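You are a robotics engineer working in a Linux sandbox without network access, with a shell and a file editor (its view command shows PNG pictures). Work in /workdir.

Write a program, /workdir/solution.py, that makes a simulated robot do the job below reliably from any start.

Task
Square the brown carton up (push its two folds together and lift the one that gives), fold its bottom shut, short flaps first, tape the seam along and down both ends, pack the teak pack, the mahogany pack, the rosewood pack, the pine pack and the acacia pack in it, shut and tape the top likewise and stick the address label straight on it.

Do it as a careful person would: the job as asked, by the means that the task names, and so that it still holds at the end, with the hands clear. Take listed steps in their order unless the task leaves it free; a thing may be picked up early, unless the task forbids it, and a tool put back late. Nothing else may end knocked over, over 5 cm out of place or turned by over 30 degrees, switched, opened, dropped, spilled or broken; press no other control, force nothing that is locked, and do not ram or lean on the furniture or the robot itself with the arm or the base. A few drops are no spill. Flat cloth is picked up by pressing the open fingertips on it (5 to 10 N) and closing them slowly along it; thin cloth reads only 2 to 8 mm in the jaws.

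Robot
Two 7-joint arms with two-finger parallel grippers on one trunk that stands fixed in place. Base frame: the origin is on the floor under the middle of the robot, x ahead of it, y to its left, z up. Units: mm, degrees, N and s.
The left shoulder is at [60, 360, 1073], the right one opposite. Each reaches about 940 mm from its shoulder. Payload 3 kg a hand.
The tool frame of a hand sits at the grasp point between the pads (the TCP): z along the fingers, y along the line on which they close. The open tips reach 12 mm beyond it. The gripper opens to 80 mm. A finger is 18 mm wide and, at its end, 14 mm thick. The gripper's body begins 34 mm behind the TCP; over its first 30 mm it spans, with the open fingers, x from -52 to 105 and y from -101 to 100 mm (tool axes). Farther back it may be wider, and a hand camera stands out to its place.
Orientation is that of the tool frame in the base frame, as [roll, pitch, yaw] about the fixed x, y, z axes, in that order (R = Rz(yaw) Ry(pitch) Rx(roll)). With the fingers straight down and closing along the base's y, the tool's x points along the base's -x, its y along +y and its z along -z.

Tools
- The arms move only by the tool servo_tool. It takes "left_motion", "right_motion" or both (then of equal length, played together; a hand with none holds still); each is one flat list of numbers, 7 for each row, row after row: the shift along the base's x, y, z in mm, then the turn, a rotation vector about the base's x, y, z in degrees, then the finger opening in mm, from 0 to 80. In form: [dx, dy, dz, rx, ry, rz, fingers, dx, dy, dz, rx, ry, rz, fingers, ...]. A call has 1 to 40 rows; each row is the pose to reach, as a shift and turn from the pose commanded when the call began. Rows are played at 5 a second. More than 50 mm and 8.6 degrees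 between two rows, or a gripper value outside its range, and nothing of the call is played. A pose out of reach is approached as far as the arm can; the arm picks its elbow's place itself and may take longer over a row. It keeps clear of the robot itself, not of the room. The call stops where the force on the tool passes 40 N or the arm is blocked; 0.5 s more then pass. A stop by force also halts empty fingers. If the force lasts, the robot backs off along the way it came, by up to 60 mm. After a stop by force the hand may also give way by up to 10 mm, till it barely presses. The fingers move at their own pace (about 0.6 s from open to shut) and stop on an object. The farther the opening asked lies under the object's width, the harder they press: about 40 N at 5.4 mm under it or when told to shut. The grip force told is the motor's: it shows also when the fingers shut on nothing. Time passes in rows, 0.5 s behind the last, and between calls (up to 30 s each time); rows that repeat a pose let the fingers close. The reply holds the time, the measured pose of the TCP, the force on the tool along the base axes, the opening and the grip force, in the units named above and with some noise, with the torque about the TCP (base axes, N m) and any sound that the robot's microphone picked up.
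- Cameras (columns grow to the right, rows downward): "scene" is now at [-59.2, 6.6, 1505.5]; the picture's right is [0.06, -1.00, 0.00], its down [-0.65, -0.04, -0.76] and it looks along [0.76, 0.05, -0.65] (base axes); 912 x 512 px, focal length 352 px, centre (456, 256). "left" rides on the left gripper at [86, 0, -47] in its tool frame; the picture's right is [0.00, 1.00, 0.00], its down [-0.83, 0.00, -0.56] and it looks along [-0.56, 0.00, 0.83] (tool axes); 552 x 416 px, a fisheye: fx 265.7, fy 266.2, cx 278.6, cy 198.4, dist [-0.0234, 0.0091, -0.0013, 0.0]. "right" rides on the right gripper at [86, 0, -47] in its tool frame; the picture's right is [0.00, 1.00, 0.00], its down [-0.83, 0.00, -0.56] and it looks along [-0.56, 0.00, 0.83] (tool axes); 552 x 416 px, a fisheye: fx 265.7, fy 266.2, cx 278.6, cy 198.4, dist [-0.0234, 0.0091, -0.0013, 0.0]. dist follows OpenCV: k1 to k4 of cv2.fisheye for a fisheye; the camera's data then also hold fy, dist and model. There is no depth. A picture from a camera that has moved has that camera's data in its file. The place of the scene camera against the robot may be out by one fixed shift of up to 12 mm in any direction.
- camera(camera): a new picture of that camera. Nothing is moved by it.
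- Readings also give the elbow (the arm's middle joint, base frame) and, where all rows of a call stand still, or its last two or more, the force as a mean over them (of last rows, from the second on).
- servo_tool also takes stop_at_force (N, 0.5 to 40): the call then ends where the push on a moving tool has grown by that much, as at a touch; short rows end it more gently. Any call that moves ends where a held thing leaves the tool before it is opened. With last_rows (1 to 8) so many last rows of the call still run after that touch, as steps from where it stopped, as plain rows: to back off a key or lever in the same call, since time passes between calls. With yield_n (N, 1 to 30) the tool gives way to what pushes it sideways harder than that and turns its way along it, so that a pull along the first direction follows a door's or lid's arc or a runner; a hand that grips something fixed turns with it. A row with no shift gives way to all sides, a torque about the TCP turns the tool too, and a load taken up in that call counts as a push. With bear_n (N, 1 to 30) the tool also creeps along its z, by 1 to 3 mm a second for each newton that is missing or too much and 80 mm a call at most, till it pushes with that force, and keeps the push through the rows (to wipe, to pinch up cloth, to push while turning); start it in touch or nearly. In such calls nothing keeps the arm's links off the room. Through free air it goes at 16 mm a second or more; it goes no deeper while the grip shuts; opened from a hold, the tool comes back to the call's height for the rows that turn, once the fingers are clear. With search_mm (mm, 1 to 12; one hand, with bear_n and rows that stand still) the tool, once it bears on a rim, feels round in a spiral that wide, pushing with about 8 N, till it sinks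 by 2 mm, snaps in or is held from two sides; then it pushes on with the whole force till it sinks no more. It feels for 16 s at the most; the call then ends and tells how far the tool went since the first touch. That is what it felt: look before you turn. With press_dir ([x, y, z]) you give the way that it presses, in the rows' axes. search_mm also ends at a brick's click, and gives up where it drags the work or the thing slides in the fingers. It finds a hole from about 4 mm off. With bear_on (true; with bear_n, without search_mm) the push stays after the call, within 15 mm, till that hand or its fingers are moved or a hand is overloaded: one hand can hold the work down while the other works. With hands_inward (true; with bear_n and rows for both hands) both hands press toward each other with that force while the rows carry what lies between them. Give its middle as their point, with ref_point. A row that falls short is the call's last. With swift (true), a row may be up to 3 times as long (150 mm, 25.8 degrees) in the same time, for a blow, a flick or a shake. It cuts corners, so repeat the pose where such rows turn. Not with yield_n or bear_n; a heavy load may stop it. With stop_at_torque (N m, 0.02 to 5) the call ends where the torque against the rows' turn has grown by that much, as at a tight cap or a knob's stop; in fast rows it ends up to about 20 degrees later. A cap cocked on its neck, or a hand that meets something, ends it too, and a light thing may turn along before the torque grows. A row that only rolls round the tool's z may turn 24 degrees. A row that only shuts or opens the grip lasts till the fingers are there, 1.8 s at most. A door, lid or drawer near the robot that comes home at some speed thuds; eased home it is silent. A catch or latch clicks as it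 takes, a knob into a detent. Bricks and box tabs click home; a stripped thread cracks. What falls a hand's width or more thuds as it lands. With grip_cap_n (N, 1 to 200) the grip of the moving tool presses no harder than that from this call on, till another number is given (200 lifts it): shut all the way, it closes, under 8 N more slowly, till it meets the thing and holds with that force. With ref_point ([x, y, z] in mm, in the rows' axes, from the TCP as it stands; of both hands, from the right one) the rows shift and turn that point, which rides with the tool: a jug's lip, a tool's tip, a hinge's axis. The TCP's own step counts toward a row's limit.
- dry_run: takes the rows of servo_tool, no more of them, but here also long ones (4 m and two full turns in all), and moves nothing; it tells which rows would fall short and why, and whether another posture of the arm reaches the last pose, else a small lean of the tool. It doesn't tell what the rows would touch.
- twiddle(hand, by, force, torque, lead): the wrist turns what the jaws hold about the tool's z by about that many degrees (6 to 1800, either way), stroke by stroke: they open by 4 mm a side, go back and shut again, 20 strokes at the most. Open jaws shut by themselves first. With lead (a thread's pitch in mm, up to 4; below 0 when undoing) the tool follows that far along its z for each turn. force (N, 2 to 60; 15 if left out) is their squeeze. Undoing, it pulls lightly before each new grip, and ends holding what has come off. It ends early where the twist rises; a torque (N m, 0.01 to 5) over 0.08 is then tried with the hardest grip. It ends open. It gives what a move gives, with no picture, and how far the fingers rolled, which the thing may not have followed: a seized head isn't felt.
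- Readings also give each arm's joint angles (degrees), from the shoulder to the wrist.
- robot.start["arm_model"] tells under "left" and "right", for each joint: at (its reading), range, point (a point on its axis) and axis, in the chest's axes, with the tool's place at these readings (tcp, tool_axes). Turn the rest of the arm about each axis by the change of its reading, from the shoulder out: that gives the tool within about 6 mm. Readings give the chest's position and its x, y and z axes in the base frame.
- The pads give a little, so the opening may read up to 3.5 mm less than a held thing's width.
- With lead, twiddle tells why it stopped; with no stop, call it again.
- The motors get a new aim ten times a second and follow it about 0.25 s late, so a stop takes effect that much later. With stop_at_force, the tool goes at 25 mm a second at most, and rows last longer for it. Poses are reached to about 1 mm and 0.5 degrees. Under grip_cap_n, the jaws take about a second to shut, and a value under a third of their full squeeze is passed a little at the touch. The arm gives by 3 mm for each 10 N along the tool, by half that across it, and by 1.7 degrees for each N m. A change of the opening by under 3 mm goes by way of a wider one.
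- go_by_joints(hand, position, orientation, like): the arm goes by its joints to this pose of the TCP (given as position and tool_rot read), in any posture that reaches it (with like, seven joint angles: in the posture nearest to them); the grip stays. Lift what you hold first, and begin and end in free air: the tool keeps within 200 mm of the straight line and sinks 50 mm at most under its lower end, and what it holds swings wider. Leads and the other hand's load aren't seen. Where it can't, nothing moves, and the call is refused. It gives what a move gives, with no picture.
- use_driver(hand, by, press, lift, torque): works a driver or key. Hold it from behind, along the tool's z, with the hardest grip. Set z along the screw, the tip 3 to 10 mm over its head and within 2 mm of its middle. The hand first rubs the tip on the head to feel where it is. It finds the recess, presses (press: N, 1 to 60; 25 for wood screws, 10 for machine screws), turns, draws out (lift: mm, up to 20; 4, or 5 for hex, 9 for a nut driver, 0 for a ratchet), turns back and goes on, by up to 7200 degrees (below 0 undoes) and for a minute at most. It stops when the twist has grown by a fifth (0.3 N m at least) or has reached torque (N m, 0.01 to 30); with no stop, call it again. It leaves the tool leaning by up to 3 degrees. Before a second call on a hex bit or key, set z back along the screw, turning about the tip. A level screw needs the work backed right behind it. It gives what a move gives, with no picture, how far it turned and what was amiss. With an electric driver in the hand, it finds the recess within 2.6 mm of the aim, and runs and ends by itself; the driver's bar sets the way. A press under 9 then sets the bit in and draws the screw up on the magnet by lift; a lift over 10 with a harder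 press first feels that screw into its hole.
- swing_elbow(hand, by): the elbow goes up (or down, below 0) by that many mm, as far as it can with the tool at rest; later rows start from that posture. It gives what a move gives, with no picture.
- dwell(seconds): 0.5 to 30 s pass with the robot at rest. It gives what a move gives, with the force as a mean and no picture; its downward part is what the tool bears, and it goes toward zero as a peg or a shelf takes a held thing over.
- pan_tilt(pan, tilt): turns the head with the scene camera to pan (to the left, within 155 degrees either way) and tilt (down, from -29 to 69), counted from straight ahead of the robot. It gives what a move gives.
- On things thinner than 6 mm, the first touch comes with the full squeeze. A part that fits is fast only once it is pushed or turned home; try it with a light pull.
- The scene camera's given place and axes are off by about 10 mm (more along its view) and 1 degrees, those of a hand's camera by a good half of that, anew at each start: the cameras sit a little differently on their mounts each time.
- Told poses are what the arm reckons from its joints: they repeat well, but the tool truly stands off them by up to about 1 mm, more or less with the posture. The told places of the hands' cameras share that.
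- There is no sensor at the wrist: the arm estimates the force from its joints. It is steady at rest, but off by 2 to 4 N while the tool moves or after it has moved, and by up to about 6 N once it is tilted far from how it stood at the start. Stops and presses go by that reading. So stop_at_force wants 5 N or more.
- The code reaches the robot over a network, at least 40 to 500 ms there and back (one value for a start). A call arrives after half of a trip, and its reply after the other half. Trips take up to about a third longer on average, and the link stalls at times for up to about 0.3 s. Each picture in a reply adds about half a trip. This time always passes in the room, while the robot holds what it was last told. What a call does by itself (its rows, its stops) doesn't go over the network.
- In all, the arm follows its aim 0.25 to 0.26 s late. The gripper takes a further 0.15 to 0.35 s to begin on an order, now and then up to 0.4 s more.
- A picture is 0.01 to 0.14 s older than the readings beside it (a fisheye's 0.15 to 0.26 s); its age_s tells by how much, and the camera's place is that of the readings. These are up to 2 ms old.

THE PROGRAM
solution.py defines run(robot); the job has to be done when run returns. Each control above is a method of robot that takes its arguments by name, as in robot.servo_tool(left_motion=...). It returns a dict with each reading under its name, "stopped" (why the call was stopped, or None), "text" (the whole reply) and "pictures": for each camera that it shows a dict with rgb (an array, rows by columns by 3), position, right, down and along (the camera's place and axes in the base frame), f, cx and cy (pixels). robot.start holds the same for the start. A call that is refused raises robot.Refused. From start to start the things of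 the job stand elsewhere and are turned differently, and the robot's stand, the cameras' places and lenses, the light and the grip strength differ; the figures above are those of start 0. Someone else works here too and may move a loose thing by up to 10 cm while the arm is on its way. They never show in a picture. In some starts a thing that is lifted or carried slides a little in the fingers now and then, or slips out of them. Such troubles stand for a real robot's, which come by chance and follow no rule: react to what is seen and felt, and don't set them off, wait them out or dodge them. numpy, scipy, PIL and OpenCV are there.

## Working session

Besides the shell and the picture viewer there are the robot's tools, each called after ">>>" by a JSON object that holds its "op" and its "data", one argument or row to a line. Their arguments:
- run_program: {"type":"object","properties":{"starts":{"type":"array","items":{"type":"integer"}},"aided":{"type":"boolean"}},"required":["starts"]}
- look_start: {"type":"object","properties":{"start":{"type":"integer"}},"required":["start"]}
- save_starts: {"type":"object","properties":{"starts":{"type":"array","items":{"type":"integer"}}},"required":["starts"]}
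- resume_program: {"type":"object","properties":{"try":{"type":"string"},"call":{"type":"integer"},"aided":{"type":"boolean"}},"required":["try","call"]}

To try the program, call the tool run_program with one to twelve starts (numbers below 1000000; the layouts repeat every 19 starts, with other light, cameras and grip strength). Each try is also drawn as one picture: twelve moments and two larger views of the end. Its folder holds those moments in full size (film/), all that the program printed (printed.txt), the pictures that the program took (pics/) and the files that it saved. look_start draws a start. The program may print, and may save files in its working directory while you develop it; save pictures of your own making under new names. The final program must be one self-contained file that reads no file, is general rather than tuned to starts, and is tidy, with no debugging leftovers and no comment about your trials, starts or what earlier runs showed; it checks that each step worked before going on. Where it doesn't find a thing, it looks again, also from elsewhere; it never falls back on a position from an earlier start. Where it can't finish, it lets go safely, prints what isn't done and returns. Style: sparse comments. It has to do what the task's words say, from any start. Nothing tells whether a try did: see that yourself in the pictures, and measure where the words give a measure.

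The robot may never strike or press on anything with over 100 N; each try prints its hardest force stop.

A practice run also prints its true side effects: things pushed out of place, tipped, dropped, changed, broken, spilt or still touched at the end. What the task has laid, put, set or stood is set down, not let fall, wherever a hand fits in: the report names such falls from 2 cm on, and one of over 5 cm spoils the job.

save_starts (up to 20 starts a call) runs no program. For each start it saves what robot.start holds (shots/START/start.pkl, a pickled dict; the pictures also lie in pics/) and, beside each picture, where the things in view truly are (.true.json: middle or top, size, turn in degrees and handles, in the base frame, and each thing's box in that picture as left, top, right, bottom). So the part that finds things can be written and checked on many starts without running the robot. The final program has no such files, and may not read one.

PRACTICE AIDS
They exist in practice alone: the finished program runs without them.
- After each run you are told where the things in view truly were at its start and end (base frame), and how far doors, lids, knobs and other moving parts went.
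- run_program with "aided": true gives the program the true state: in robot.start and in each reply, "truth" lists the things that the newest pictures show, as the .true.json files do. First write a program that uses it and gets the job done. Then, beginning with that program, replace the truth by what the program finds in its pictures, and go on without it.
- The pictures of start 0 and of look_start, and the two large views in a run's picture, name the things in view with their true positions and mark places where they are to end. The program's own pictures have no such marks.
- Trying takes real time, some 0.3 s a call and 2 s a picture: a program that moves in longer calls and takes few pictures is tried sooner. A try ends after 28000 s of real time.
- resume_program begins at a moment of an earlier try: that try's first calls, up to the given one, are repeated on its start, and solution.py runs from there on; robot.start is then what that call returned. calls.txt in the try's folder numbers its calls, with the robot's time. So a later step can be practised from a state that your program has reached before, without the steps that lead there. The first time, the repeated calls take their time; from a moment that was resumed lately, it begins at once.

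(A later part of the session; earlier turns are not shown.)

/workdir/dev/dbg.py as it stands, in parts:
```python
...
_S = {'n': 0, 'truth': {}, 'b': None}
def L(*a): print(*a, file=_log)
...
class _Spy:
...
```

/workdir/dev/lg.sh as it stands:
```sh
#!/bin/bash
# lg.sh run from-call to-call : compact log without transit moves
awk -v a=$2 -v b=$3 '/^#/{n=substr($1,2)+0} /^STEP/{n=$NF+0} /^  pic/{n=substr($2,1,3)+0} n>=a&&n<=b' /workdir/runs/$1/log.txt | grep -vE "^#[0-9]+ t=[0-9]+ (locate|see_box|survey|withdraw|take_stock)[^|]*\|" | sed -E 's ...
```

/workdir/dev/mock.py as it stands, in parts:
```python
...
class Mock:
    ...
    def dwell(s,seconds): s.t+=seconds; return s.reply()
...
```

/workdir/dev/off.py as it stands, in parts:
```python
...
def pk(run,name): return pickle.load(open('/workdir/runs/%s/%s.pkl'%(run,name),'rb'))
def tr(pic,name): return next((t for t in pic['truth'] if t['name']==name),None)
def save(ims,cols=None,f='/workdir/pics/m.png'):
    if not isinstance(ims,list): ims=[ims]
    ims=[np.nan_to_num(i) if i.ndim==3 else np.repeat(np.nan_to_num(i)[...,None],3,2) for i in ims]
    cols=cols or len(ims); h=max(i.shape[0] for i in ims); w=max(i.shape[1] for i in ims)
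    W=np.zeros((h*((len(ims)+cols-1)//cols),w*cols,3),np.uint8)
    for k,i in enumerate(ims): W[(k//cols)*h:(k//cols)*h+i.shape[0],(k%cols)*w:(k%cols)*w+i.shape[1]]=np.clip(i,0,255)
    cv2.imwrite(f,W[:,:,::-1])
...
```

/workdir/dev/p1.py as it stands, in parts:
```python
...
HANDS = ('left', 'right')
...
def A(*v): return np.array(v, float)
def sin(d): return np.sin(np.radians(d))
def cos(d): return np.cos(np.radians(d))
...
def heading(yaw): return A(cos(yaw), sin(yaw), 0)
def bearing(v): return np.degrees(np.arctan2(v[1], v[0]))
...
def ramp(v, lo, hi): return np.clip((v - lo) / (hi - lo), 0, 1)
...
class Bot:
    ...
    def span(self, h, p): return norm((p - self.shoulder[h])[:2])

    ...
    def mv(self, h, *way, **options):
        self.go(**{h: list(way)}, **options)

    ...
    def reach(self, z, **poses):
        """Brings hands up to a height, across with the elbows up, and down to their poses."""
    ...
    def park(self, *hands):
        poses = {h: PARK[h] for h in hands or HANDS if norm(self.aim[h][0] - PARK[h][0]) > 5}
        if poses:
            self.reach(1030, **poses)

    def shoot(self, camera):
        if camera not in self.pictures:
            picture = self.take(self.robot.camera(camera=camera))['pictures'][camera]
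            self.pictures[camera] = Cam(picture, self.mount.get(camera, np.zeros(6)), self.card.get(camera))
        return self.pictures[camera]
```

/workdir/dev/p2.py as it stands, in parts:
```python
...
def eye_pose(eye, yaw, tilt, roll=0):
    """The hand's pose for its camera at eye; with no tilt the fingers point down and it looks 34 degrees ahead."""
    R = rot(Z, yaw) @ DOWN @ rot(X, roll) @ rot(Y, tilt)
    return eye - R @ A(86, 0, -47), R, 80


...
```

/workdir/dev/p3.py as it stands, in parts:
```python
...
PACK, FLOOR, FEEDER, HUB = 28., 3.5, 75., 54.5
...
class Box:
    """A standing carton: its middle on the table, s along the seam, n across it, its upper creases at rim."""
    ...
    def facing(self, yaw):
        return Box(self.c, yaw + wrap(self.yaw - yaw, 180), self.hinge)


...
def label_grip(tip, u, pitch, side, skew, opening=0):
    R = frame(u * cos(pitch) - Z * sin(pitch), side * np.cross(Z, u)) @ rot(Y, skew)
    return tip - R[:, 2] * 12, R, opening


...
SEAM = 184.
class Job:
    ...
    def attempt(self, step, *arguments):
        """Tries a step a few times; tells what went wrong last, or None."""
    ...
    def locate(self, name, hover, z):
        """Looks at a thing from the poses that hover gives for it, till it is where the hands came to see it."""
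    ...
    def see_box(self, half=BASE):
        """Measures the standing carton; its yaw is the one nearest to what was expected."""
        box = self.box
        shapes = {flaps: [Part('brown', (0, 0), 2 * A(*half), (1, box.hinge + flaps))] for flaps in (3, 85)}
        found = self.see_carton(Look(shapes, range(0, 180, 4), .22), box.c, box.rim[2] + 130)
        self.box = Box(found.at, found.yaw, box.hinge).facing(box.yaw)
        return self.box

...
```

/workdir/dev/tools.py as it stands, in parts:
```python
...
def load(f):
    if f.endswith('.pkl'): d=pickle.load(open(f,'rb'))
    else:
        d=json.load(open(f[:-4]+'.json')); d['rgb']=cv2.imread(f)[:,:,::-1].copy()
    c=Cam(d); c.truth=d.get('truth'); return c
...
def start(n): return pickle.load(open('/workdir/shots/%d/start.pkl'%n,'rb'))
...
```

View /workdir/runs/062_start399/film.png

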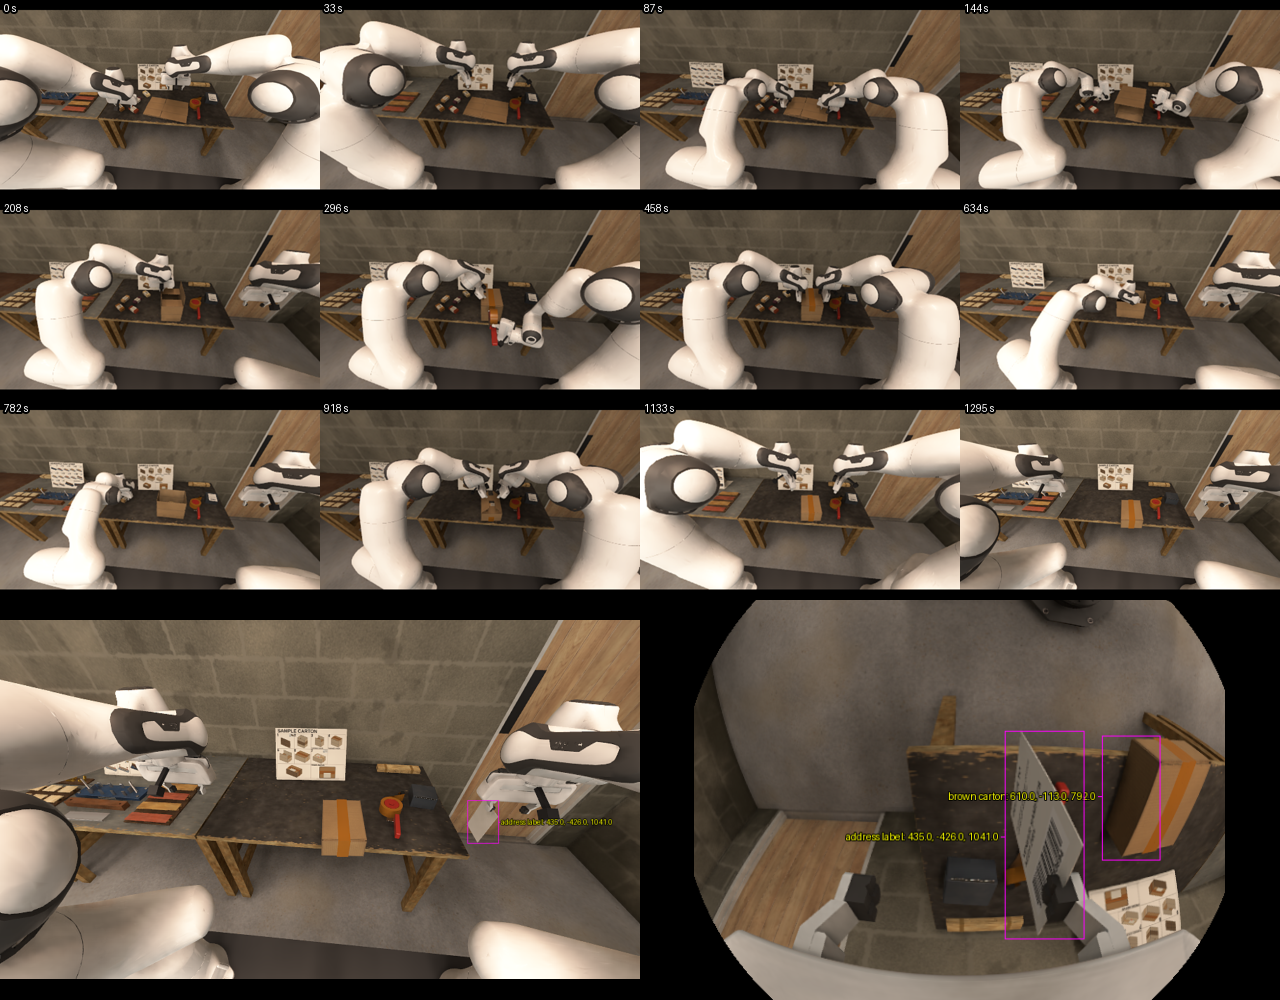

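```bash
cd /workdir/dev; cat > t20.py <<'E'
exec(open('off.py').read())
r='062_start399'
ims=[pk(r,n)['rgb'] for n in ('699r','724l','725r','736r')]
save(ims,2)
for n in ('699r','725r','736r'):
    print(tr(pk(r,n),'address label'))
E
python3 t20.py; grep -n -E "^ *(70[3-9]|71[0-8])" ../runs/062_start399/calls.txt | cut -c1-200; ls ../runs/062_start399/pics | tail -5; ls ../runs/062_start399/pics | wc -l
```

```text
{'name': 'address label', 'centre': [842.0, -448.0, 815.0], 'size': [76.0, 114.0, 0.0], 'yaw': -98.0, 'tilt': 0, 'foot_top_z': [814.0, 816.0]}
{'name': 'address label', 'centre': [550.0, -167.0, 1024.0], 'size': [76.0, 114.0, 0.0], 'yaw': -118.0, 'tilt': 90, 'foot_top_z': [964.0, 1084.0]}
{'name': 'address label', 'centre': [741.0, -454.0, 893.0], 'size': [76.0, 114.0, 0.0], 'yaw': -103.0, 'tilt': 82, 'foot_top_z': [826.0, 960.0]}
703:703 1147.5 s servo_tool
704:704 1149.1 s servo_tool
705:705 1153.2 s servo_tool
706:706 1154.9 s servo_tool
707:707 1158.0 s servo_tool
708:708 1158.9 s swing_elbow
709:709 1160.4 s servo_tool
710:710 1168.4 s servo_tool
711:711 1171.3 s servo_tool
712:712 1172.9 s servo_tool
713:713 1173.6 s servo_tool
714:714 1175.2 s servo_tool
715:715 1177.0 s servo_tool
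716:716 1177.8 s swing_elbow
717:717 1180.8 s servo_tool
718:718 1181.6 s swing_elbow
876_right.png
880_left.json
880_left.png
881_right.json
881_right.png
232
```

View /workdir/pics/m.png

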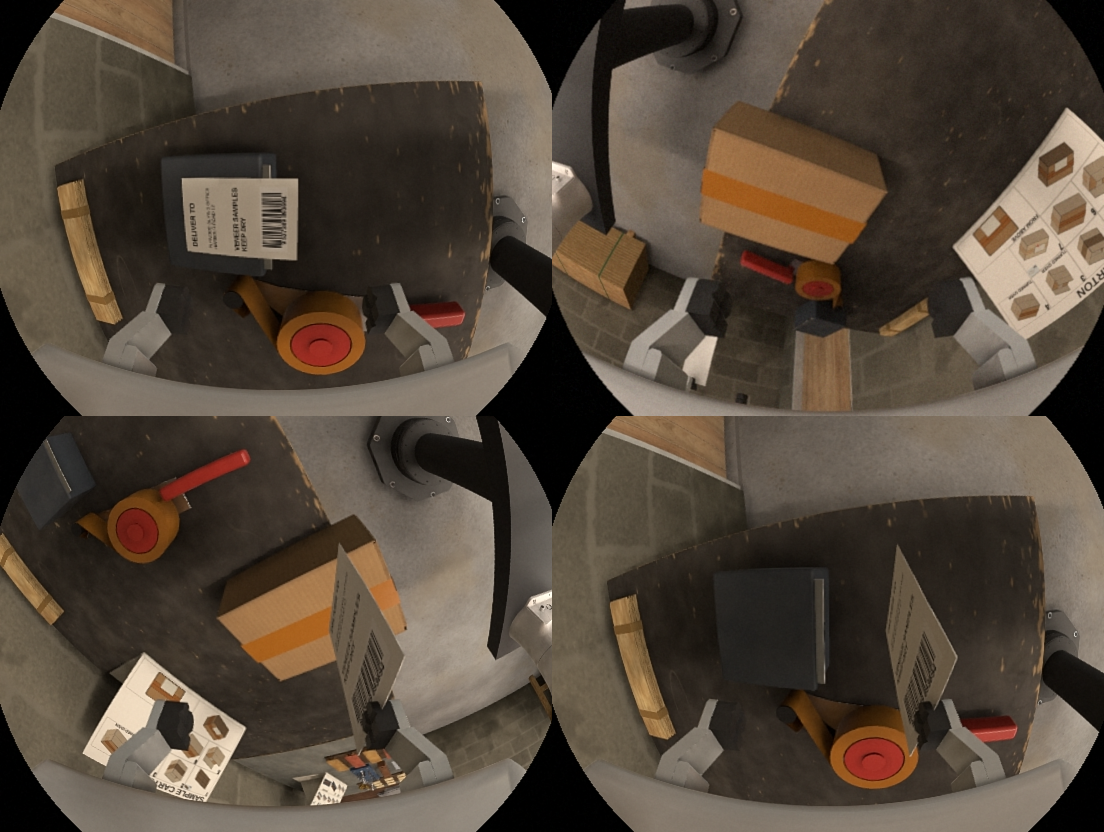

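```bash
cd /workdir/dev; ./lg.sh 062_start402 378 402 230; echo; ./lg.sh 062_start402 588 625 230 | cut -c1-230
```

```text
#378 t=625 move_pack:1114 | l [659 475 865] g[-0.3 -1.3 -0.4] F[0 0 -0] 66.0/0
 pic 379l move_pack:1115 in [677.0, -22.0, 748.0] 89.0; right B 89.8; te [699.0, -118.0, 761.0] 0.0 0
 find mahogany/lying x1 score 0.86 fit 0.67 [660.6 476.1] -8.2 err [1.6 0.1] -0.2
#380 t=626 move_pack:1119 | l [662 475 795] g[0.9 -1.5 0.2] F[-1 1 -1] 66.0/0
#381 t=628 move_pack:1120 | l [661 475 765] g[-0 -1 -0.2] F[0 2 -1] 66.0/0
#382 t=631 move_pack:1121 | l [661 476 765] g[0.1 0.2 0.1] F[1 1 -1] 45.6/28
#383 t=633 move_pack:1123 | l [660 475 815] g[-0.4 -0.8 -0.2] F[0 0 -3] 45.6/28
#384 t=634 stow:1135 | l [660 476 974] g[-0.3 -0.3 -1.1] F[-1 0 -2] 45.6/28
 !! stopped in row 12 (left hand): the held thing left the tool; the commanded pose is now the measured one ['stopped in row 12 (left hand): the held thing left the tool; the commanded pose is now the measured one']
#385 t=637 stow:1135 | l [686 33 974] g[0 0 0] F[0 -1 -1] 0.0/22 heard: thud
TROUBLE Trouble('stopped in row 12 (left hand): the held thing left the tool; the commanded pose is now the measured one')
STEP pack ('mahogany',) call 390
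#393 t=651 see_carton:643 | l [588 148 1087] g[-0.9 0.5 1 ] F[0 1 0] 79.7/0 | r [589 -190 1086] g[-0.2 2.9 0.6] F[-1 -0 1] 80.1/0
 pic 396l see_carton:644 back T -0.6; in [677.0, -23.0, 748.0] 89.0; left B 89.8; left wall 89.7; right B 89.8; te [699.0, -118.0, 761.0] 0.0 0
 find box/85 x2 score 0.54 fit 0.67 [677.8 -21.7] 88.9 err [0.8 1.3] -0.1
STEP pack ('rosewood',) call 397
 find box/85 x2 score 0.54 fit 0.67 [677.7 -21.8] 88.9 err [0.7 1.2] -0.1
#399 t=657 pack:1100 | r [430 -470 1100] g[0.1 -0.2 -0.4] F[0 2 1] 80.1/0

 pic 591r locate:630 ac [676.0, -47.0, 813.0] 95.0 0; back B 90.0; back T 47.4; front T 47.5; in [675.0, -20.0, 748.0] 5.0; left T 87.3; pi [676.0, -45.0, 785.0] 95.0 0; right T 91.8; ro [676.0, -45.0, 757.0] 96.0 0; te [580.0, -5
 find tape gun/lying x1 score 0.92 fit 0.90 [786.4 -252.4] 6.1 err [0.4 -0.4] 0.1
#592 t=980 take_gun:931 | r [750 -272 814] g[-0.4 0.9 -0.1] F[-1 -0 1] 50.0/0
#593 t=983 take_gun:932 | r [750 -272 770] g[-0 0.9 0.9] F[-2 1 4] 50.0/0
#594 t=984 take_gun:933 | r [750 -272 770] g[-0.2 0.8 0.5] F[-1 1 4] 21.9/28
#595 t=986 tape:991 | r [750 -273 829] g[-0.1 0.3 -0.4] F[-0 3 -6] 21.9/28
 !! stopped in row 7 (right hand): the held thing left the tool; the commanded pose is now the measured one ['stopped in row 7 (right hand): the held thing left the tool; the commanded pose is now the measured one']
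#596 t=988 tape:992 | r [660 -272 1072] g[0 0 0] F[-2 1 0] 0.0/21 heard: thud
TROUBLE Trouble('stopped in row 7 (right hand): the held thing left the tool; the commanded pose is now the measured one')
STEP tape (True,) call 603
#606 t=1002 see_carton:643 | l [584 150 1087] g[-1.4 1 0.9] F[0 -0 -1] 80.1/0 | r [584 -192 1087] g[-1.8 0.1 1 ] F[0 0 -1] 80.1/0
 pic 609l see_carton:644 ac [676.0, -47.0, 813.0] 95.0 0; back T 47.4; front B 90.0; front T 47.5; in [675.0, -20.0, 748.0] 5.0; left B 89.7; left T 87.3; left wall 89.7; pi [676.0, -45.0, 785.0] 95.0 0; right T 91.8; ro [676.0, -
 find box/3 x2 score 0.69 fit 0.78 [674.5 -21.7] 4.6 err [-0.5 -1.7] -0.4
 pic 614r locate:630 ac [676.0, -47.0, 813.0] 95.0 0; back B 90.0; back T 47.4; front T 47.5; in [675.0, -20.0, 748.0] 5.0; left T 87.3; pi [676.0, -45.0, 785.0] 95.0 0; right T 91.8; ro [676.0, -45.0, 757.0] 96.0 0; te [580.0, -5
 find tape gun x1 NONE (first shape: score 0.21 fit 0.16) [756.4 -321.4] 5
 pic 620l survey:617 ac [676.0, -47.0, 813.0] 95.0 0; back B 90.0; back T 47.4; front T 47.5; in [675.0, -20.0, 748.0] 5.0; left T 87.3; left wall 89.7; pi [676.0, -45.0, 785.0] 95.0 0; right T 91.8; ro [676.0, -45.0, 757.0] 96.0 
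 find tape gun x1 NONE (first shape: score 0.09 fit 0.00) [520 346.8] 85
 pic 621r survey:617 ac [676.0, -47.0, 813.0] 95.0 0; back B 90.0; back T 47.4; front T 47.5; in [675.0, -20.0, 748.0] 5.0; left T 87.3; left wall 89.7; pi [676.0, -45.0, 785.0] 95.0 0; right T 91.8; ro [676.0, -45.0, 757.0] 96.0 
 find tape gun x1 NONE (first shape: score 0.21 fit 0.40) [724 -289.2] 30
 pic 625l survey:617 ac [676.0, -47.0, 813.0] 95.0 0; back B 90.0; back T 47.4; front T 47.5; in [675.0, -20.0, 748.0] 5.0; left T 87.3; pi [676.0, -45.0, 785.0] 95.0 0; right B 89.7; right T 91.8; ro [676.0, -45.0, 757.0] 96.0 0;
 find tape gun x1 NONE (first shape: score 0.09 fit 0.00) [595 316.8] 90
```

View /workdir/runs/062_start402/film.png

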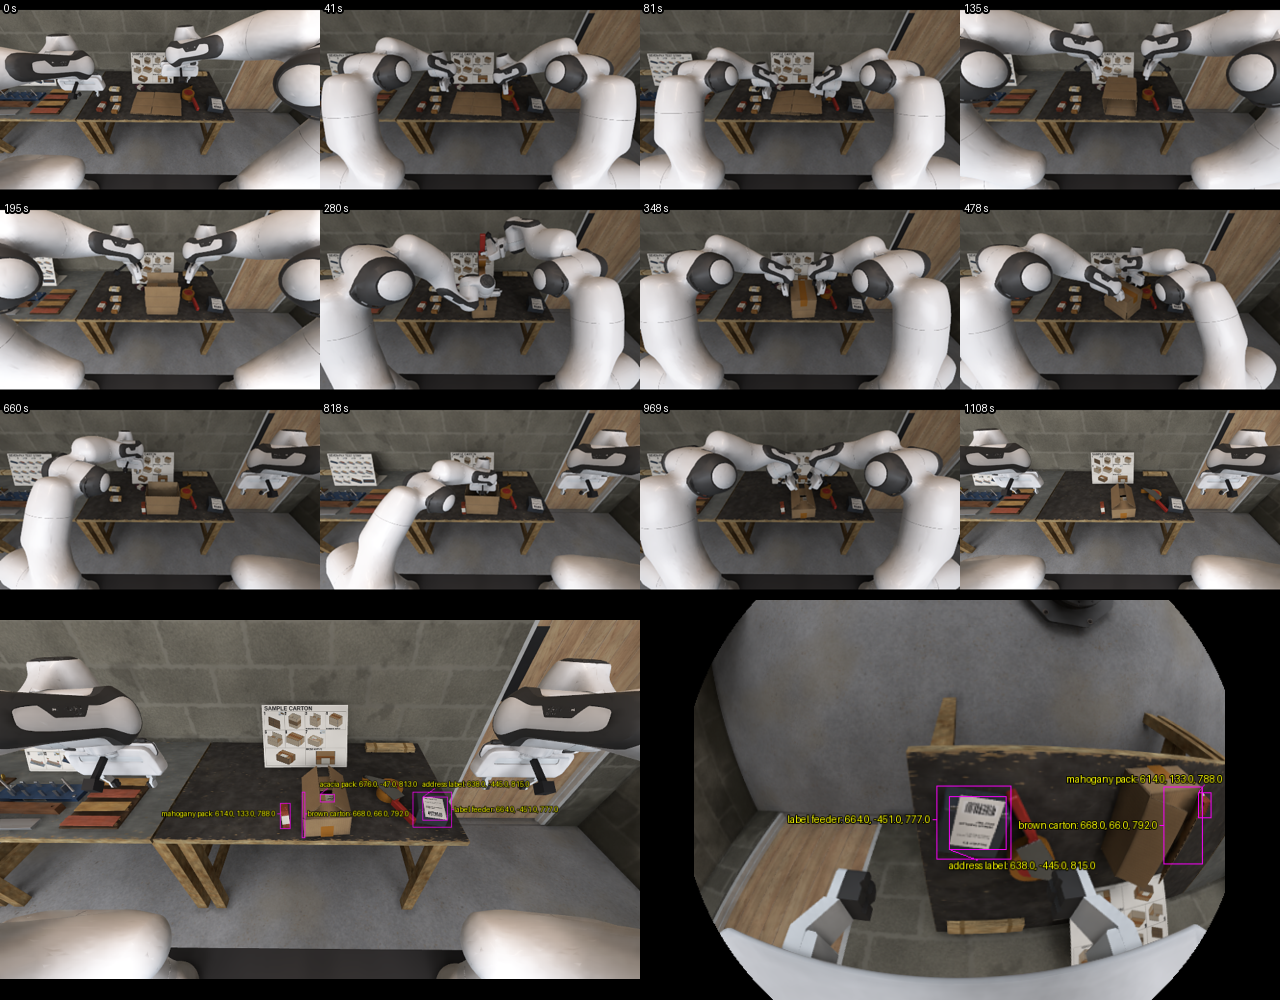

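```bash
cd /workdir/dev; ./lg.sh 062_start400 120 143 200 | cut -c1-150; cat > t20.py <<'E'
exec(open('off.py').read())
ims=[pk('062_start400','186r')['rgb'],pk('062_start402','614r')['rgb'],pk('062_start402','621r')['rgb'],pk('062_start402','396l')['rgb']]
save([i[::-1,::-1] for i in ims],2)
print(tr(pk('062_start402','614r'),'red tape gun')); print(tr(pk('062_start402','591r'),'red tape gun')); print(tr(pk('062_start402','396l'),'mahogany pack'))
E
python3 t20.py; grep -B2 -A1 "held thing left" ../runs/06*/log.txt ../runs/058*/log.txt | grep -E "#[0-9]+" | sed -E 's/ q\[[^]]*\]//g; s/<[a-z_]+:[0-9]+//; s/\[ +/[/g; s/ +/ /g; s/...runs.//; s/log.txt//' | cut -c1-140
```

```text
#121 t=240 fold_long:891 | l [666 182 1038] g[-0.6 -0.5 0.6] F[1 1 -2] 60.0/0 | r [683 -62 1038] g[-0.6 -0.2 0.6] F[1 0 1] 59.6/0
#122 t=242 fold_long:892 | l [666 181 995] g[-0.2 -0.1 0.2] F[1 1 -1] 60.0/0 | r [683 -60 994] g[-0.4 0 -0.7] F[-0 1 0] 59.6/0
#123 t=248 fold_long:893 | l [673 97 943] g[0.7 1.2 3.9] F[0 4 6] 60.0/1 | r [678 24 944] g[0.9 -2.1 4.6] F[1 -4 8] 59.6/0
#124 t=250 fold_long:895 | l [671 111 1042] g[-0.5 -0.4 -0.5] F[1 1 -3] 60.0/0 | r [678 10 1042] g[-0.3 -0.2 -0.7] F[-0 2 -1] 59.6/0
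STEP tape (True,) call 124
#125 t=251 see_carton:643 | l [671 111 1052] g[-0.3 -0.2 -0.5] F[0 1 -2] 60.0/0 | r [678 10 1053] g[-0.4 0 -0.2] F[-1 -0 1] 59.6/0
#126 t=253 see_carton:643 | l [587 231 1086] g[-0 -0.3 0.3] F[2 0 0] 80.0/0 | r [586 -110 1085] g[-0.7 -0.1 -0.6] F[0 2 0] 79.6/0
 pic 129l see_carton:644 back B 47.5; back T 0.7; front B 47.5; front T 0.9; in [677.0, 62.0, 921.0] -176.0; left B 90.6; right B 92.2
 find box/3 x2 score 0.63 fit 0.54 [675.2 60.7] 3.6 err [-1.8 -1.3] -0.4
 pic 135r locate:630 back B 47.5; back T 0.7; front B 47.5; in [677.0, 62.0, 921.0] -176.0; left B 90.6; left wall 88.6; right B 92.2
 find tape gun/lying x1 score 0.89 fit 0.97 [812.6 -136.2] 1.3 err [1.6 -1.2] -0.7
#136 t=263 take_gun:931 | r [775 -154 814] g[-0.2 0.1 -0.1] F[-0 1 0] 49.6/0
#137 t=265 take_gun:932 | r [775 -154 770] g[-0.4 0.1 0.8] F[1 1 4] 49.6/0
#138 t=268 take_gun:933 | r [774 -154 770] g[-0.9 0 0.7] F[1 1 4] 22.0/35
#139 t=269 tape:991 | r [774 -154 828] g[-0.7 -0.4 -0.9] F[2 0 -5] 21.8/35
#140 t=273 tape:992 | r [651 -189 1167] g[0.7 0.7 -1.2] F[2 1 -5] 21.8/35
#142 t=276 tape:993 | l [580 54 1058] g[-0.8 -0.3 -0.4] F[0 2 -0] 80.0/0
{'name': 'red tape gun', 'centre': [754.0, -318.0, 767.0], 'size': [307.0, 125.0, 58.0], 'yaw': 28.0, 'tilt': 176, 'foot_top_z': [727.0, 808.0], 'handles': [[664.0, -347.0, 761.0]]}
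{'name': 'red tape gun', 'centre': [786.0, -252.0, 769.0], 'size': [307.0, 125.0, 58.0], 'yaw': 6.0, 'tilt': 0, 'foot_top_z': [740.0, 798.0], 'handles': [[695.0, -280.0, 769.0]]}
{'name': 'mahogany pack', 'centre': [612.0, 123.0, 788.0], 'size': [96.0, 46.0, 28.0], 'yaw': -176.0, 'tilt': 90, 'foot_top_z': [740.0, 836.0]}
060_start218/-#668 t=1151 tape:983 | l [583. -19. 860.] g[1.2 -1.5 8.1] F[0. 0. 17.] 78.5/0
060_start218/-#669 t=1153 tape:984 | r [713. -260. 829.] g[0.1 -0.7 -0.4] F[0. 2. -1.] 0.0/24
060_start218/-#670 t=1154 tape:986 | r [714. -261. 831.] g[0. 0. 0.] F[-1. 1. 1.] 0.0/24
060_start218/-#671 t=1156 withdraw:567 | l [583. -20. 1025.] g[-0.7 0.7 -5.1] F[-0. 1. 0.] 79.9/0
060_start222/-#155 t=275 tape:983 | l [582. 113. 943.] g[0.2 -1.4 7. ] F[3. 1. 17.] 79.1/0
060_start222/-#156 t=277 tape:984 | r [702. -141. 828.] g[-0.6 -0.3 -0.5] F[0. 1. -4.] 21.9/39
060_start222/-#157 t=280 tape:986 | r [653. -121. 1168.] g[0. 0. 0.] F[1. 1. 0.] 0.0/30 heard: thud
060_start222/-#158 t=281 withdraw:567 | l [582. 112. 1027.] g[0. 1. -3.4] F[2. -0. 0.] 79.9/0
062_start400/-#165 t=332 tape:1004 | l [681. 119. 1058.] g[-0.2 -0.6 -0.7] F[1. 1. -3.] 60.0/0
062_start400/-#166 t=334 tape:1005 | r [777. -154. 800.] g[2.2 0.4 6.5] F[-6. -8. 24.] 14.8/0
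062_start400/-#167 t=336 tape:1006 | r [778. -154. 801.] g[0. 0. 0.] F[2. 2. 1.] 0.0/27
062_start400/-#168 t=337 withdraw:576 | l [681. 119. 1058.] g[-0.1 0. -0.1] F[1. 1. -2.] 60.0/0
062_start402/-#383 t=633 move_pack:1123 | l [660. 475. 815.] g[-0.4 -0.8 -0.2] F[0. 0. -3.] 45.6/28
062_start402/-#384 t=634 stow:1135 | l [660. 476. 974.] g[-0.3 -0.3 -1.1] F[-1. 0. -2.] 45.6/28
062_start402/-#385 t=637 stow:1135 | l [686. 33. 974.] g[0. 0. 0.] F[0. -1. -1.] 0.0/22 heard: thud
062_start402/-#386 t=639 withdraw:574 | l [686. 37. 975.] g[0.2 3.4 0.8] F[-0. -0. -0.] 57.8/0
062_start402/-#594 t=984 take_gun:933 | r [750. -272. 770.] g[-0.2 0.8 0.5] F[-1. 1. 4.] 21.9/28
062_start402/-#595 t=986 tape:991 | r [750. -273. 829.] g[-0.1 0.3 -0.4] F[-0. 3. -6.] 21.9/28
062_start402/-#596 t=988 tape:992 | r [660. -272. 1072.] g[0. 0. 0.] F[-2. 1. 0.] 0.0/21 heard: thud
062_start402/-#597 t=989 withdraw:576 | l [585. 150. 1086.] g[1.4 1.2 -0.8] F[-0. 0. -1.] 80.1/0
062_start403/-#411 t=719 move_pack:1123 | l [776. 222. 815.] g[-0.2 0.3 -0.1] F[-1. -2. -2.] 45.6/37
062_start403/-#412 t=721 stow:1135 | l [775. 222. 975.] g[-0.4 0.3 -0.1] F[-0. -1. 0.] 45.6/37
062_start403/-#413 t=723 stow:1135 | l [701. -3. 975.] g[0. 0. 0.] F[-1. -4. 1.] 0.0/29 heard: thud
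062_start403/-#414 t=724 withdraw:574 | l [703. 2. 975.] g[1.9 4.9 -0.2] F[0. -2. 1.] 58.5/0
062_start413/-#693 t=1210 take_gun:933 | r [772. -374. 769.] g[-0.7 0.3 0. ] F[1. -1. 3.] 21.8/37
062_start413/-#694 t=1212 tape:991 | r [773. -373. 828.] g[-0.2 0.8 -0.5] F[1. -1. -1.] 0.0/28
062_start413/-#695 t=1213 tape:992 | r [773. -374. 830.] g[0. 0. 0.] F[0. -1. 1.] 0.0/29
062_start413/-#696 t=1214 withdraw:576 | l [587. 150. 1085.] g[-0.5 -0.3 0.8] F[-1. 0. -0.] 80.0/0
```

View /workdir/pics/m.png

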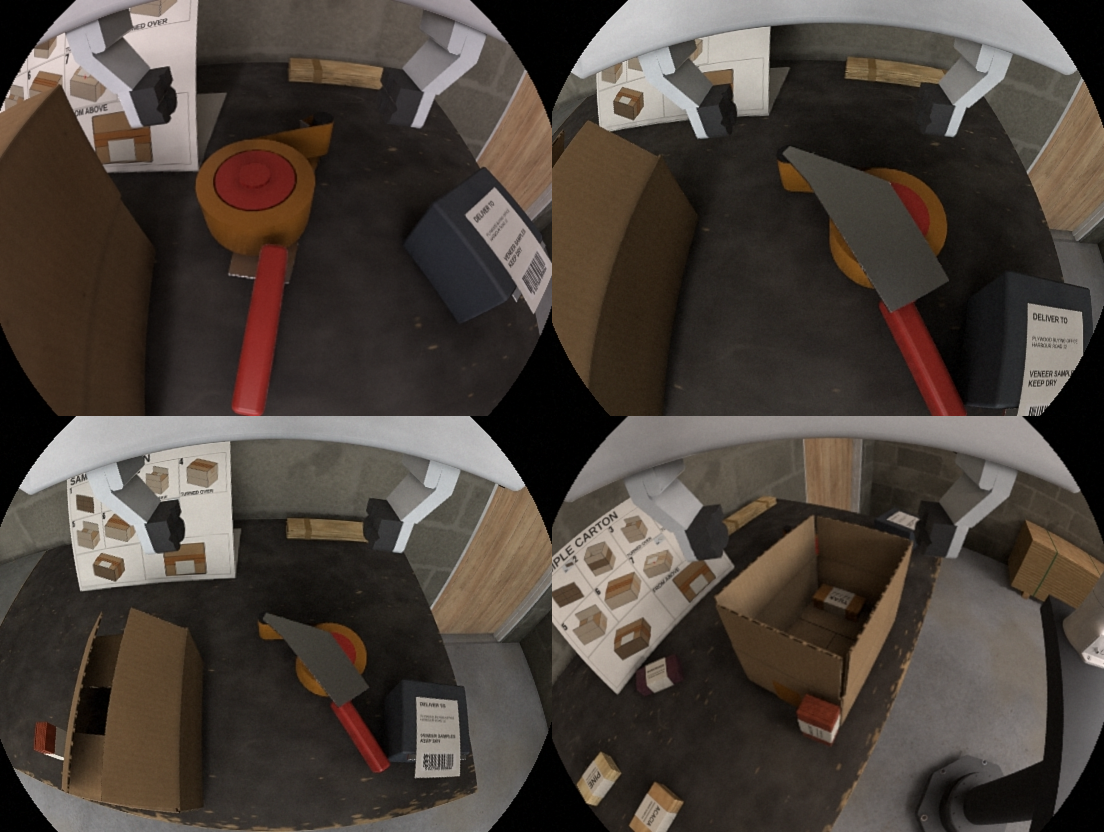

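```bash
cd /workdir/dev; ./lg.sh 062_start406 508 545 190 | grep -v "^#.*see_carton" | sed -E 's/(pic [0-9]+[lr] [a-z_:0-9]+).*/\1/'; echo; ./lg.sh 062_start413 694 745 190 | grep -v "^#.*see_carton"| sed -E 's/(pic [0-9]+[lr] [a-z_:0-9]+).*/\1/'
```

```text
#509 t=848 pack:1100 | r [430 -470 1100] g[0 -0.5 -0.2] F[1 -2 -1] 79.9/0
 pic 514l locate:630
 find acacia/lying x1 score 0.81 fit 0.65 [759.7 574.7] 6.9 err [-0.3 0.7] -0.1
#515 t=856 move_pack:1114 | l [760 576 975] g[0.6 1 0.1] F[1 0 0] 65.5/0
#517 t=858 move_pack:1114 | l [761 575 865] g[1.1 0.4 0.3] F[0 0 0] 65.5/0
 pic 518l move_pack:1115
 find acacia/lying x1 score 0.80 fit 0.60 [762.7 575 ] 6.9 err [2.7 1 ] -0.1
#519 t=859 move_pack:1119 | l [763 576 795] g[-0.1 1 -0.4] F[-0 1 0] 65.5/0
#520 t=861 move_pack:1120 | l [763 576 765] g[0.1 0.5 -0.1] F[0 0 2] 65.5/0
#521 t=864 move_pack:1121 | l [763 576 765] g[0.1 0.5 0 ] F[0 0 2] 0.0/20
TROUBLE Trouble("the acacia pack isn't between the fingers")
STEP pack ('acacia',) call 526
 pic 532l see_carton:644
 find box/85 x2 score 0.53 fit 0.69 [681.6 48 ] 89.5 err [-0.4 -0 ] 0.5
#535 t=883 pack:1100 | r [430 -469 1099] g[0.3 0.9 -1.1] F[-1 -1 -0] 79.9/0
 pic 540l locate:630
 find acacia/lying x1 score 0.77 fit 0.73 [833.1 510.9] 5.5 err [0.1 0.9] -0.5
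 pic 543l locate:630
 find acacia/lying x1 score 0.81 fit 0.65 [832.7 510.8] 6.0 err [-0.3 0.8] -0.0

#694 t=1212 tape:991 | r [773 -373 828] g[-0.2 0.8 -0.5] F[1 -1 -1] 0.0/28
 !! stopped in row 1 (right hand): the held thing left the tool; the commanded pose is now the measured one ['stopped in row 1 (right hand): the held thing left the tool; the commanded pose 
#695 t=1213 tape:992 | r [773 -374 830] g[0 0 0] F[0 -1 1] 0.0/29
TROUBLE Trouble('stopped in row 1 (right hand): the held thing left the tool; the commanded pose is now the measured one')
STEP tape (False,) call 702
 pic 708l see_carton:644
 find box/3 x2 score 0.85 fit 0.92 [675.1 -21.1] 4.5 err [-0.9 -0.1] 0.5
 pic 714r locate:630
 find tape gun/lying x1 score 0.91 fit 0.96 [808 -366.4] 5.8 err [1 1.6] -0.2
#715 t=1240 slide_gun:915 | r [841 -354 816] g[-1 -0.1 1.3] F[-1 -1 0] 36.5/0
#716 t=1242 slide_gun:916 | r [842 -354 806] g[-0.7 -0.1 4.8] F[-3 -2 7] 36.3/0
 !! stopped in row 2 (right hand): the force on the tool passed its limit at 40 N (the readings are from after the stop); the commanded pose is now the measured one ['stopped in row 2 (right
#717 t=1243 slide_gun:918 | r [844 -352 806] g[0 0 0] F[0 -1 1] 36.5/0
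TROUBLE Trouble('stopped in row 2 (right hand): the force on the tool passed its limit at 40 N (the readings are from after the stop); the commanded pose is now the measured one')
STEP tape (False,) call 723
 pic 729l see_carton:644
 find box/3 x2 score 0.86 fit 0.91 [675.4 -21.1] 4.5 err [-0.6 -0.1] 0.5
 pic 734r locate:630
 find tape gun/lying x1 score 0.92 fit 0.94 [809.7 -366 ] 5.7 err [0.7 1 ] -0.3
#735 t=1269 slide_gun:915 | r [843 -354 814] g[-1 -0.6 -0.1] F[1 -1 -1] 36.1/0
#736 t=1271 slide_gun:916 | r [843 -353 806] g[-1 -0.4 4.8] F[-3 -2 8] 36.1/0
#737 t=1272 slide_gun:918 | r [852 -348 806] g[-1.1 -1 4.9] F[-1 -3 6] 36.1/0
#738 t=1274 slide_gun:919 | r [852 -348 866] g[-1.2 -0.9 -0.2] F[1 -2 -0] 36.1/0
 pic 743r locate:630
 find tape gun/lying x1 score 0.93 fit 0.94 [818.5 -361.3] 5.8 err [1.5 0.7] -0.2
#744 t=1280 take_gun:931 | r [781 -383 815] g[-1 -0.8 0.6] F[0 -2 1] 50.0/0
#745 t=1283 take_gun:932 | r [781 -382 770] g[-1 -0.5 0.8] F[1 -2 2] 50.0/0
```

```bash
cd /workdir/dev
cat > mkr.py <<'E'
import sys, base64, pickle
run, state, exp = sys.argv[1:4]
src = ''.join(open('/workdir/dev/%s' % f).read() for f in ('p1.py', 'p2.py', 'p3.py', 'dbg.py'))
blob = None if run == '-' else base64.b64encode(open('/workdir/runs/%s/state%s.pk' % (run, state), 'rb').read())
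src += '''
import base64
_BLOB = %r
def run(robot):
    spy = _Spy(robot)
    if _BLOB:
        st = pickle.loads(base64.b64decode(_BLOB))
        spy.start = dict(spy.start)
        spy.start.setdefault('arm_model', {h: {'point': [[60, k * 360, 0]]} for h, k in zip(HANDS, (1, -1))})
        spy.start.setdefault('chest position', A(0, 0, 1073)); spy.start.setdefault('chest axes', np.eye(3))
    j = Job(spy)
    if _BLOB:
        j.__dict__.update(st['job']); j.box = j.box and Box(*j.box); j.b.mount, j.b.card = st['mount'], st['card']
        _S['n'] = %d
    exp(j, j.b)
def rest_of(j, first):
    steps = j.steps()
    for name, step, *arguments in steps[first:]:
        why = j.attempt(step, *arguments)
        if why:
            print('Stopped', name, why); return
''' % (blob, int(sys.argv[4]) if len(sys.argv) > 4 else int(state) if run != '-' else 0) + open('/workdir/dev/' + exp).read()
open('/workdir/solution.py', 'w').write(src); compile(src, 's', 'exec')
E
ls ../runs/062_start399/state*; sed -n '686,700p' ../runs/062_start399/calls.txt; grep -n "STEP label" ../runs/062_start399/log.txt | head -1; python3 - <<'E'
import pickle
p=pickle.load(open('/workdir/shots/0/start.pkl','rb')); print(p['arm_model']['left']['point'], p['chest position'])
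E
```

```text
../runs/062_start399/state000.pk
../runs/062_start399/state023.pk
../runs/062_start399/state066.pk
../runs/062_start399/state078.pk
../runs/062_start399/state096.pk
../runs/062_start399/state120.pk
../runs/062_start399/state127.pk
../runs/062_start399/state178.pk
../runs/062_start399/state218.pk
../runs/062_start399/state257.pk
../runs/062_start399/state287.pk
../runs/062_start399/state299.pk
../runs/062_start399/state319.pk
../runs/062_start399/state354.pk
../runs/062_start399/state390.pk
../runs/062_start399/state421.pk
../runs/062_start399/state466.pk
../runs/062_start399/state496.pk
../runs/062_start399/state518.pk
../runs/062_start399/state528.pk
../runs/062_start399/state552.pk
../runs/062_start399/state559.pk
../runs/062_start399/state608.pk
../runs/062_start399/state648.pk
../runs/062_start399/state687.pk
../runs/062_start399/state718.pk
../runs/062_start399/state758.pk
../runs/062_start399/state793.pk
686 1128.7 s swing_elbow
687 1128.7 s camera
688 1129.6 s swing_elbow
689 1131.8 s servo_tool
690 1132.7 s swing_elbow
691 1133.5 s swing_elbow
692 1133.6 s camera
693 1133.7 s camera
694 1134.9 s swing_elbow
695 1137.0 s servo_tool
696 1137.9 s swing_elbow
697 1140.0 s servo_tool
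698 1141.0 s swing_elbow
699 1141.1 s camera
700 1142.5 s servo_tool
569:STEP label () call 687
[[60.0, 360.0, 0.0], [60.0, 360.0, 0.0], [-25.9, 345.3, 303.7], [52.6, 356.1, 326.5], [387.1, 404.4, 126.4], [387.1, 404.4, 126.4], [474.2, 417.2, 19.4]] [0.0, 0.1, 1073.2]
```

```bash
cd /workdir/dev; cat > x1.py <<'E'
def exp(j, b):
    box = j.see_box().facing(SEAM)
    def fingers(at, yaw):
        off = yaw - bearing(at - b.shoulder['right'])
        side = 1 if off > 4 else -1
        return side, max(0, .8 * (32 - side * off))
    def pinch(at, yaw, back, z, opening=0, pitch=38):
        return label_grip(at + Z * (FEEDER + z) - heading(yaw) * (41 + back), heading(yaw), pitch, *fingers(at, yaw), opening)
    def pic():
        b.robot.dwell(seconds=.5); b.pictures = {}
        b.shoot('left'); b.shoot('right')
    b.park('left')
    found = j.locate('label', lambda *p: {'right': pinch(*p, 20, 130, 80, 80)}, 950)
    side, skew = fingers(*found)
    b.reach(940, right=pinch(*found, 40, 130, 36, 75))
    b.mv('right', pinch(*found, 40, 60, 36), pinch(*found, 35, 1, 36), step=25)
    b.mv('right', pinch(*found, 0, 1, 36), step=8, hold=1)
    b.shoot('right')
    b.mv('right', pinch(*found, 0, 8, 16), pinch(*found, -2, 14), hold=3)
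    b.shoot('right')
    b.mv('right', *[pinch(*found, back, z) for back, z in ((3, 22), (10, 45), (20, 110))], step=6)
    b.mv('right', pinch(*found, 20, 200, 0, 75))
    u, middle = box.s * side, box.top - box.n * 43 + box.s * 40 * ramp(b.span('right', box.c), 710, 755)
    L('middle', middle, 'u', u, side, skew)
    def lay(t, z=0, opening=0, ahead=0):
        crease = middle + u * (57 - 76 * cos(t) + ahead) + Z * (76 * sin(t) + z)
        return label_grip(crease - u * 27 * cos(85) + Z * 27 * sin(85), u, 85, side, skew, opening)
    b.reach(995, right=lay(85, 25))
    b.reach(995, left=eye_pose(middle + box.n * 330 + Z * 95, -86, -22))
    pic()
    for ts in ((85, 78, 70, 62), (54, 46, 38, 30), (22, 14), (7, 0)):
        b.mv('right', *[lay(t, -2) for t in ts], step=5, hold=1)
        pic()
    for opening in (20, 50, 80):
        b.mv('right', lay(0, 0, opening, 9), step=10, hold=1)
        pic()
    b.mv('right', lay(0, 35, 80, 9), step=10)
    pic()
E
python3 mkr.py 062_start399 687 x1.py 695
```

```text
(no output)
```

>>> {"op": "resume_program", "data": {
  "try": "062_start399",
  "call": 695,
  "aided": true
}}

```text
start 399: the program ran to its end; ended at 1205 s after 63 calls; force stops 0; side effects: none; picture: runs/063_start399/film.png
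truly, at the start (base frame, mm): teak pack middle [670.0, 475.0, 754.0], turned -128.0 degrees; brown carton inside top [681.0, 104.0, 828.0], turned -101.0 degrees; mahogany pack middle [655.0, 333.0, 754.0], turned -122.0 degrees; rosewood pack middle [792.0, 330.0, 754.0], turned -28.0 degrees; pine pack middle [915.0, 256.0, 754.0], turned -137.0 degrees; acacia pack middle [804.0, 466.0, 754.0], turned 158.0 degrees; address label middle [842.0, -448.0, 815.0], turned -98.0 degrees; brown carton back bottom flap middle [600.0, -54.0, 752.0], turned to 0.0 degrees (shut 90.0, open 0.0); brown carton right bottom flap middle [598.0, -89.0, 745.0], turned to -0.0 degrees (shut 90.0, open 0.0); brown carton left bottom flap middle [643.0, 147.0, 749.0], turned to 0.0 degrees (shut 90.0, open 0.0); brown carton back wall middle [693.0, -72.0, 752.0], turned to 178.0 degrees (shut 90.0, open 0.0); brown carton front bottom flap middle [632.0, 113.0, 742.0], turned to 0.0 degrees (shut 90.0, open 0.0); brown carton back top flap middle [785.0, -89.0, 752.0], turned to 0.0 degrees (shut 90.0, open 0.0); brown carton left wall middle [731.0, 130.0, 749.0], turned to 2.0 degrees (shut 90.0, open 0.0); brown carton front top flap middle [817.0, 78.0, 742.0], turned to 0.0 degrees (shut 90.0, open 0.0); brown carton left top flap middle [819.0, 113.0, 749.0], turned to 0.0 degrees (shut 90.0, open 0.0)
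truly, at the end (base frame, mm): brown carton middle [692.0, -106.0, 792.0], turned -176.0 degrees; address label middle [687.0, -64.0, 845.0], turned -86.0 degrees; brown carton front top flap middle [688.0, -62.0, 843.0], turned to 90.1 degrees (shut 90.0, open 0.0); brown carton right top flap middle [606.0, -25.0, 839.0], turned to 89.9 degrees (shut 90.0, open 0.0); brown carton back top flap middle [680.0, 24.0, 843.0], turned to 90.1 degrees (shut 90.0, open 0.0); brown carton left top flap middle [763.0, -13.0, 839.0], turned to 89.9 degrees (shut 90.0, open 0.0); brown carton right wall middle [563.0, -28.0, 792.0], turned to 89.4 degrees (shut 90.0, open 0.0); brown carton back wall middle [677.0, 68.0, 792.0], turned to 90.6 degrees (shut 90.0, open 0.0); brown carton left wall middle [806.0, -10.0, 792.0], turned to 89.4 degrees (shut 90.0, open 0.0); brown carton back bottom flap middle [680.0, 24.0, 742.0], turned to 90.0 degrees (shut 90.0, open 0.0); red tape gun middle [742.0, -278.0, 769.0], turned -8.0 degrees
truly, parts that move: brown carton back bottom flap turns from 90 (shut) to 0 (open) degrees: 0 at the start, 0 to 90.4 on the way, 90 at the end; brown carton right bottom flap turns from 90 (shut) to 0 (open) degrees: -0 at the start, -0 to 155.5 on the way, 89.7 at the end; brown carton left bottom flap turns from 90 (shut) to 0 (open) degrees: 0 at the start, 0 to 152.8 on the way, 89.7 at the end; brown carton back wall turns from 90 (shut) to 0 (open) degrees: 178 at the start, 45.8 to 178 on the way, 90.6 at the end; brown carton front bottom flap turns from 90 (shut) to 0 (open) degrees: 0 at the start, -0.1 to 90.4 on the way, 90 at the end; brown carton back top flap turns from 90 (shut) to 0 (open) degrees: 0 at the start, -2 to 90.3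 on the way, 90.1 at the end; brown carton left wall turns from 90 (shut) to 0 (open) degrees: 2 at the start, 2 to 134.2 on the way, 89.4 at the end; brown carton front top flap turns from 90 (shut) to 0 (open) degrees: 0 at the start, -0.4 to 90.3 on the way, 90.1 at the end
```

```bash
cd /workdir/dev; ./lg.sh 063_start399 700 800 130 | sed -E 's/(pic [0-9]+[lr]).*/\1/' | grep -v "^ pic"; cat > t20.py <<'E'
exec(open('off.py').read())
r='063_start399'
names=sorted(os.path.basename(g)[:-4] for g in glob.glob('/workdir/runs/%s/*l.pkl'%r))[-9:]
ims=[]
for n in names:
    p=pk(r,n); print(n, tr(p,'address label'))
    ims.append(cv2.resize(p['rgb'][::-1,::-1][100:290,166:386],None,fx=2,fy=2,interpolation=cv2.INTER_CUBIC))
save(ims,3)
E
python3 t20.py
```

```text
 find box/3 x2 score 0.83 fit 0.91 [676 -21.1] 4.1 err [-2 -1.1] 0.1
#703 t=1147 | l [431 469 1100] g[1.1 -0.8 0.4] F[-1 0 -0] 79.9/0
 find label/fed x1 score 0.87 fit 1.00 [842.3 -449 ] -8.7 err [0.3 -1 ] -0.7
#708 t=1154 | r [760 -432 955] g[0.2 -0.2 -0.3] F[-4 0 -1] 36.0/0
#710 t=1157 | r [759 -430 823] g[0 0.9 0 ] F[-3 -0 1] 36.0/0
#711 t=1159 | r [794 -437 823] g[-0.4 0.1 0.2] F[-3 1 -0] 36.0/0
#713 t=1161 | r [795 -436 840] g[-0.5 1.1 3.8] F[-6 0 6] 0.4/30
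#715 t=1165 | r [774 -434 932] g[-0.1 -0.2 -0.2] F[-3 1 -2] 0.4/30
#716 t=1167 | r [780 -435 1025] g[-0.4 -0.3 -0.3] F[-1 1 -3] 0.4/30
middle [679.1 -64 843.5] u [1 0.1 -0 ] -1 23.8118393449741
#717 t=1169 | r [726 -56 994] g[-0.1 -0.4 -0.5] F[-2 -0 -0] 0.4/30
#719 t=1171 | r [726 -55 982] g[0 0.5 -0.2] F[-1 1 -0] 0.4/30
#721 t=1175 | l [663 169 996] g[0.8 0.7 0.6] F[-0 -1 0] 79.9/0
#723 t=1178 | l [662 168 927] g[0.3 -0.1 0.3] F[-1 -1 1] 79.9/0
#727 t=1182 | r [696 -57 946] g[-0.2 0.5 -0.1] F[-1 -0 -2] 0.4/30
#731 t=1187 | r [667 -60 918] g[-0 0.3 0.3] F[1 0 -0] 0.4/30
#735 t=1190 | r [659 -60 898] g[-0 0.4 -0.2] F[-1 1 1] 0.4/30
#739 t=1193 | r [657 -60 885] g[0.5 0.8 5.4] F[-3 0 12] 0.4/30
#743 t=1196 | r [666 -60 881] g[0 0 -0.1] F[-2 0 -0] 20.5/0
#747 t=1198 | r [666 -60 881] g[0 0.1 0.1] F[-1 0 -1] 50.4/0
#751 t=1201 | r [666 -60 881] g[0 0.1 0.1] F[-2 0 -1] 79.9/0
#755 t=1203 | r [665 -60 916] g[-0.1 0.1 -0.1] F[-1 1 -3] 79.9/0
725l {'name': 'address label', 'centre': [730.0, -61.0, 923.0], 'size': [76.0, 114.0, 0.0], 'yaw': -86.0, 'tilt': 86, 'foot_top_z': [866.0, 980.0]}
729l {'name': 'address label', 'centre': [720.0, -61.0, 895.0], 'size': [76.0, 114.0, 0.0], 'yaw': -86.0, 'tilt': 67, 'foot_top_z': [845.0, 945.0]}
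733l {'name': 'address label', 'centre': [702.0, -63.0, 880.0], 'size': [76.0, 114.0, 0.0], 'yaw': -86.0, 'tilt': 42, 'foot_top_z': [845.0, 916.0]}
737l {'name': 'address label', 'centre': [698.0, -64.0, 870.0], 'size': [76.0, 114.0, 0.0], 'yaw': -86.0, 'tilt': 19, 'foot_top_z': [845.0, 896.0]}
741l {'name': 'address label', 'centre': [697.0, -64.0, 864.0], 'size': [76.0, 114.0, 0.0], 'yaw': -86.0, 'tilt': 0, 'foot_top_z': [845.0, 883.0]}
745l {'name': 'address label', 'centre': [700.0, -63.0, 863.0], 'size': [76.0, 114.0, 0.0], 'yaw': -86.0, 'tilt': 0, 'foot_top_z': [845.0, 882.0]}
749l {'name': 'address label', 'centre': [692.0, -64.0, 859.0], 'size': [76.0, 114.0, 0.0], 'yaw': -86.0, 'tilt': 0, 'foot_top_z': [845.0, 873.0]}
753l {'name': 'address label', 'centre': [687.0, -64.0, 845.0], 'size': [76.0, 114.0, 0.0], 'yaw': -86.0, 'tilt': 0, 'foot_top_z': [845.0, 846.0]}
757l {'name': 'address label', 'centre': [687.0, -64.0, 845.0], 'size': [76.0, 114.0, 0.0], 'yaw': -86.0, 'tilt': 0, 'foot_top_z': [845.0, 846.0]}
```

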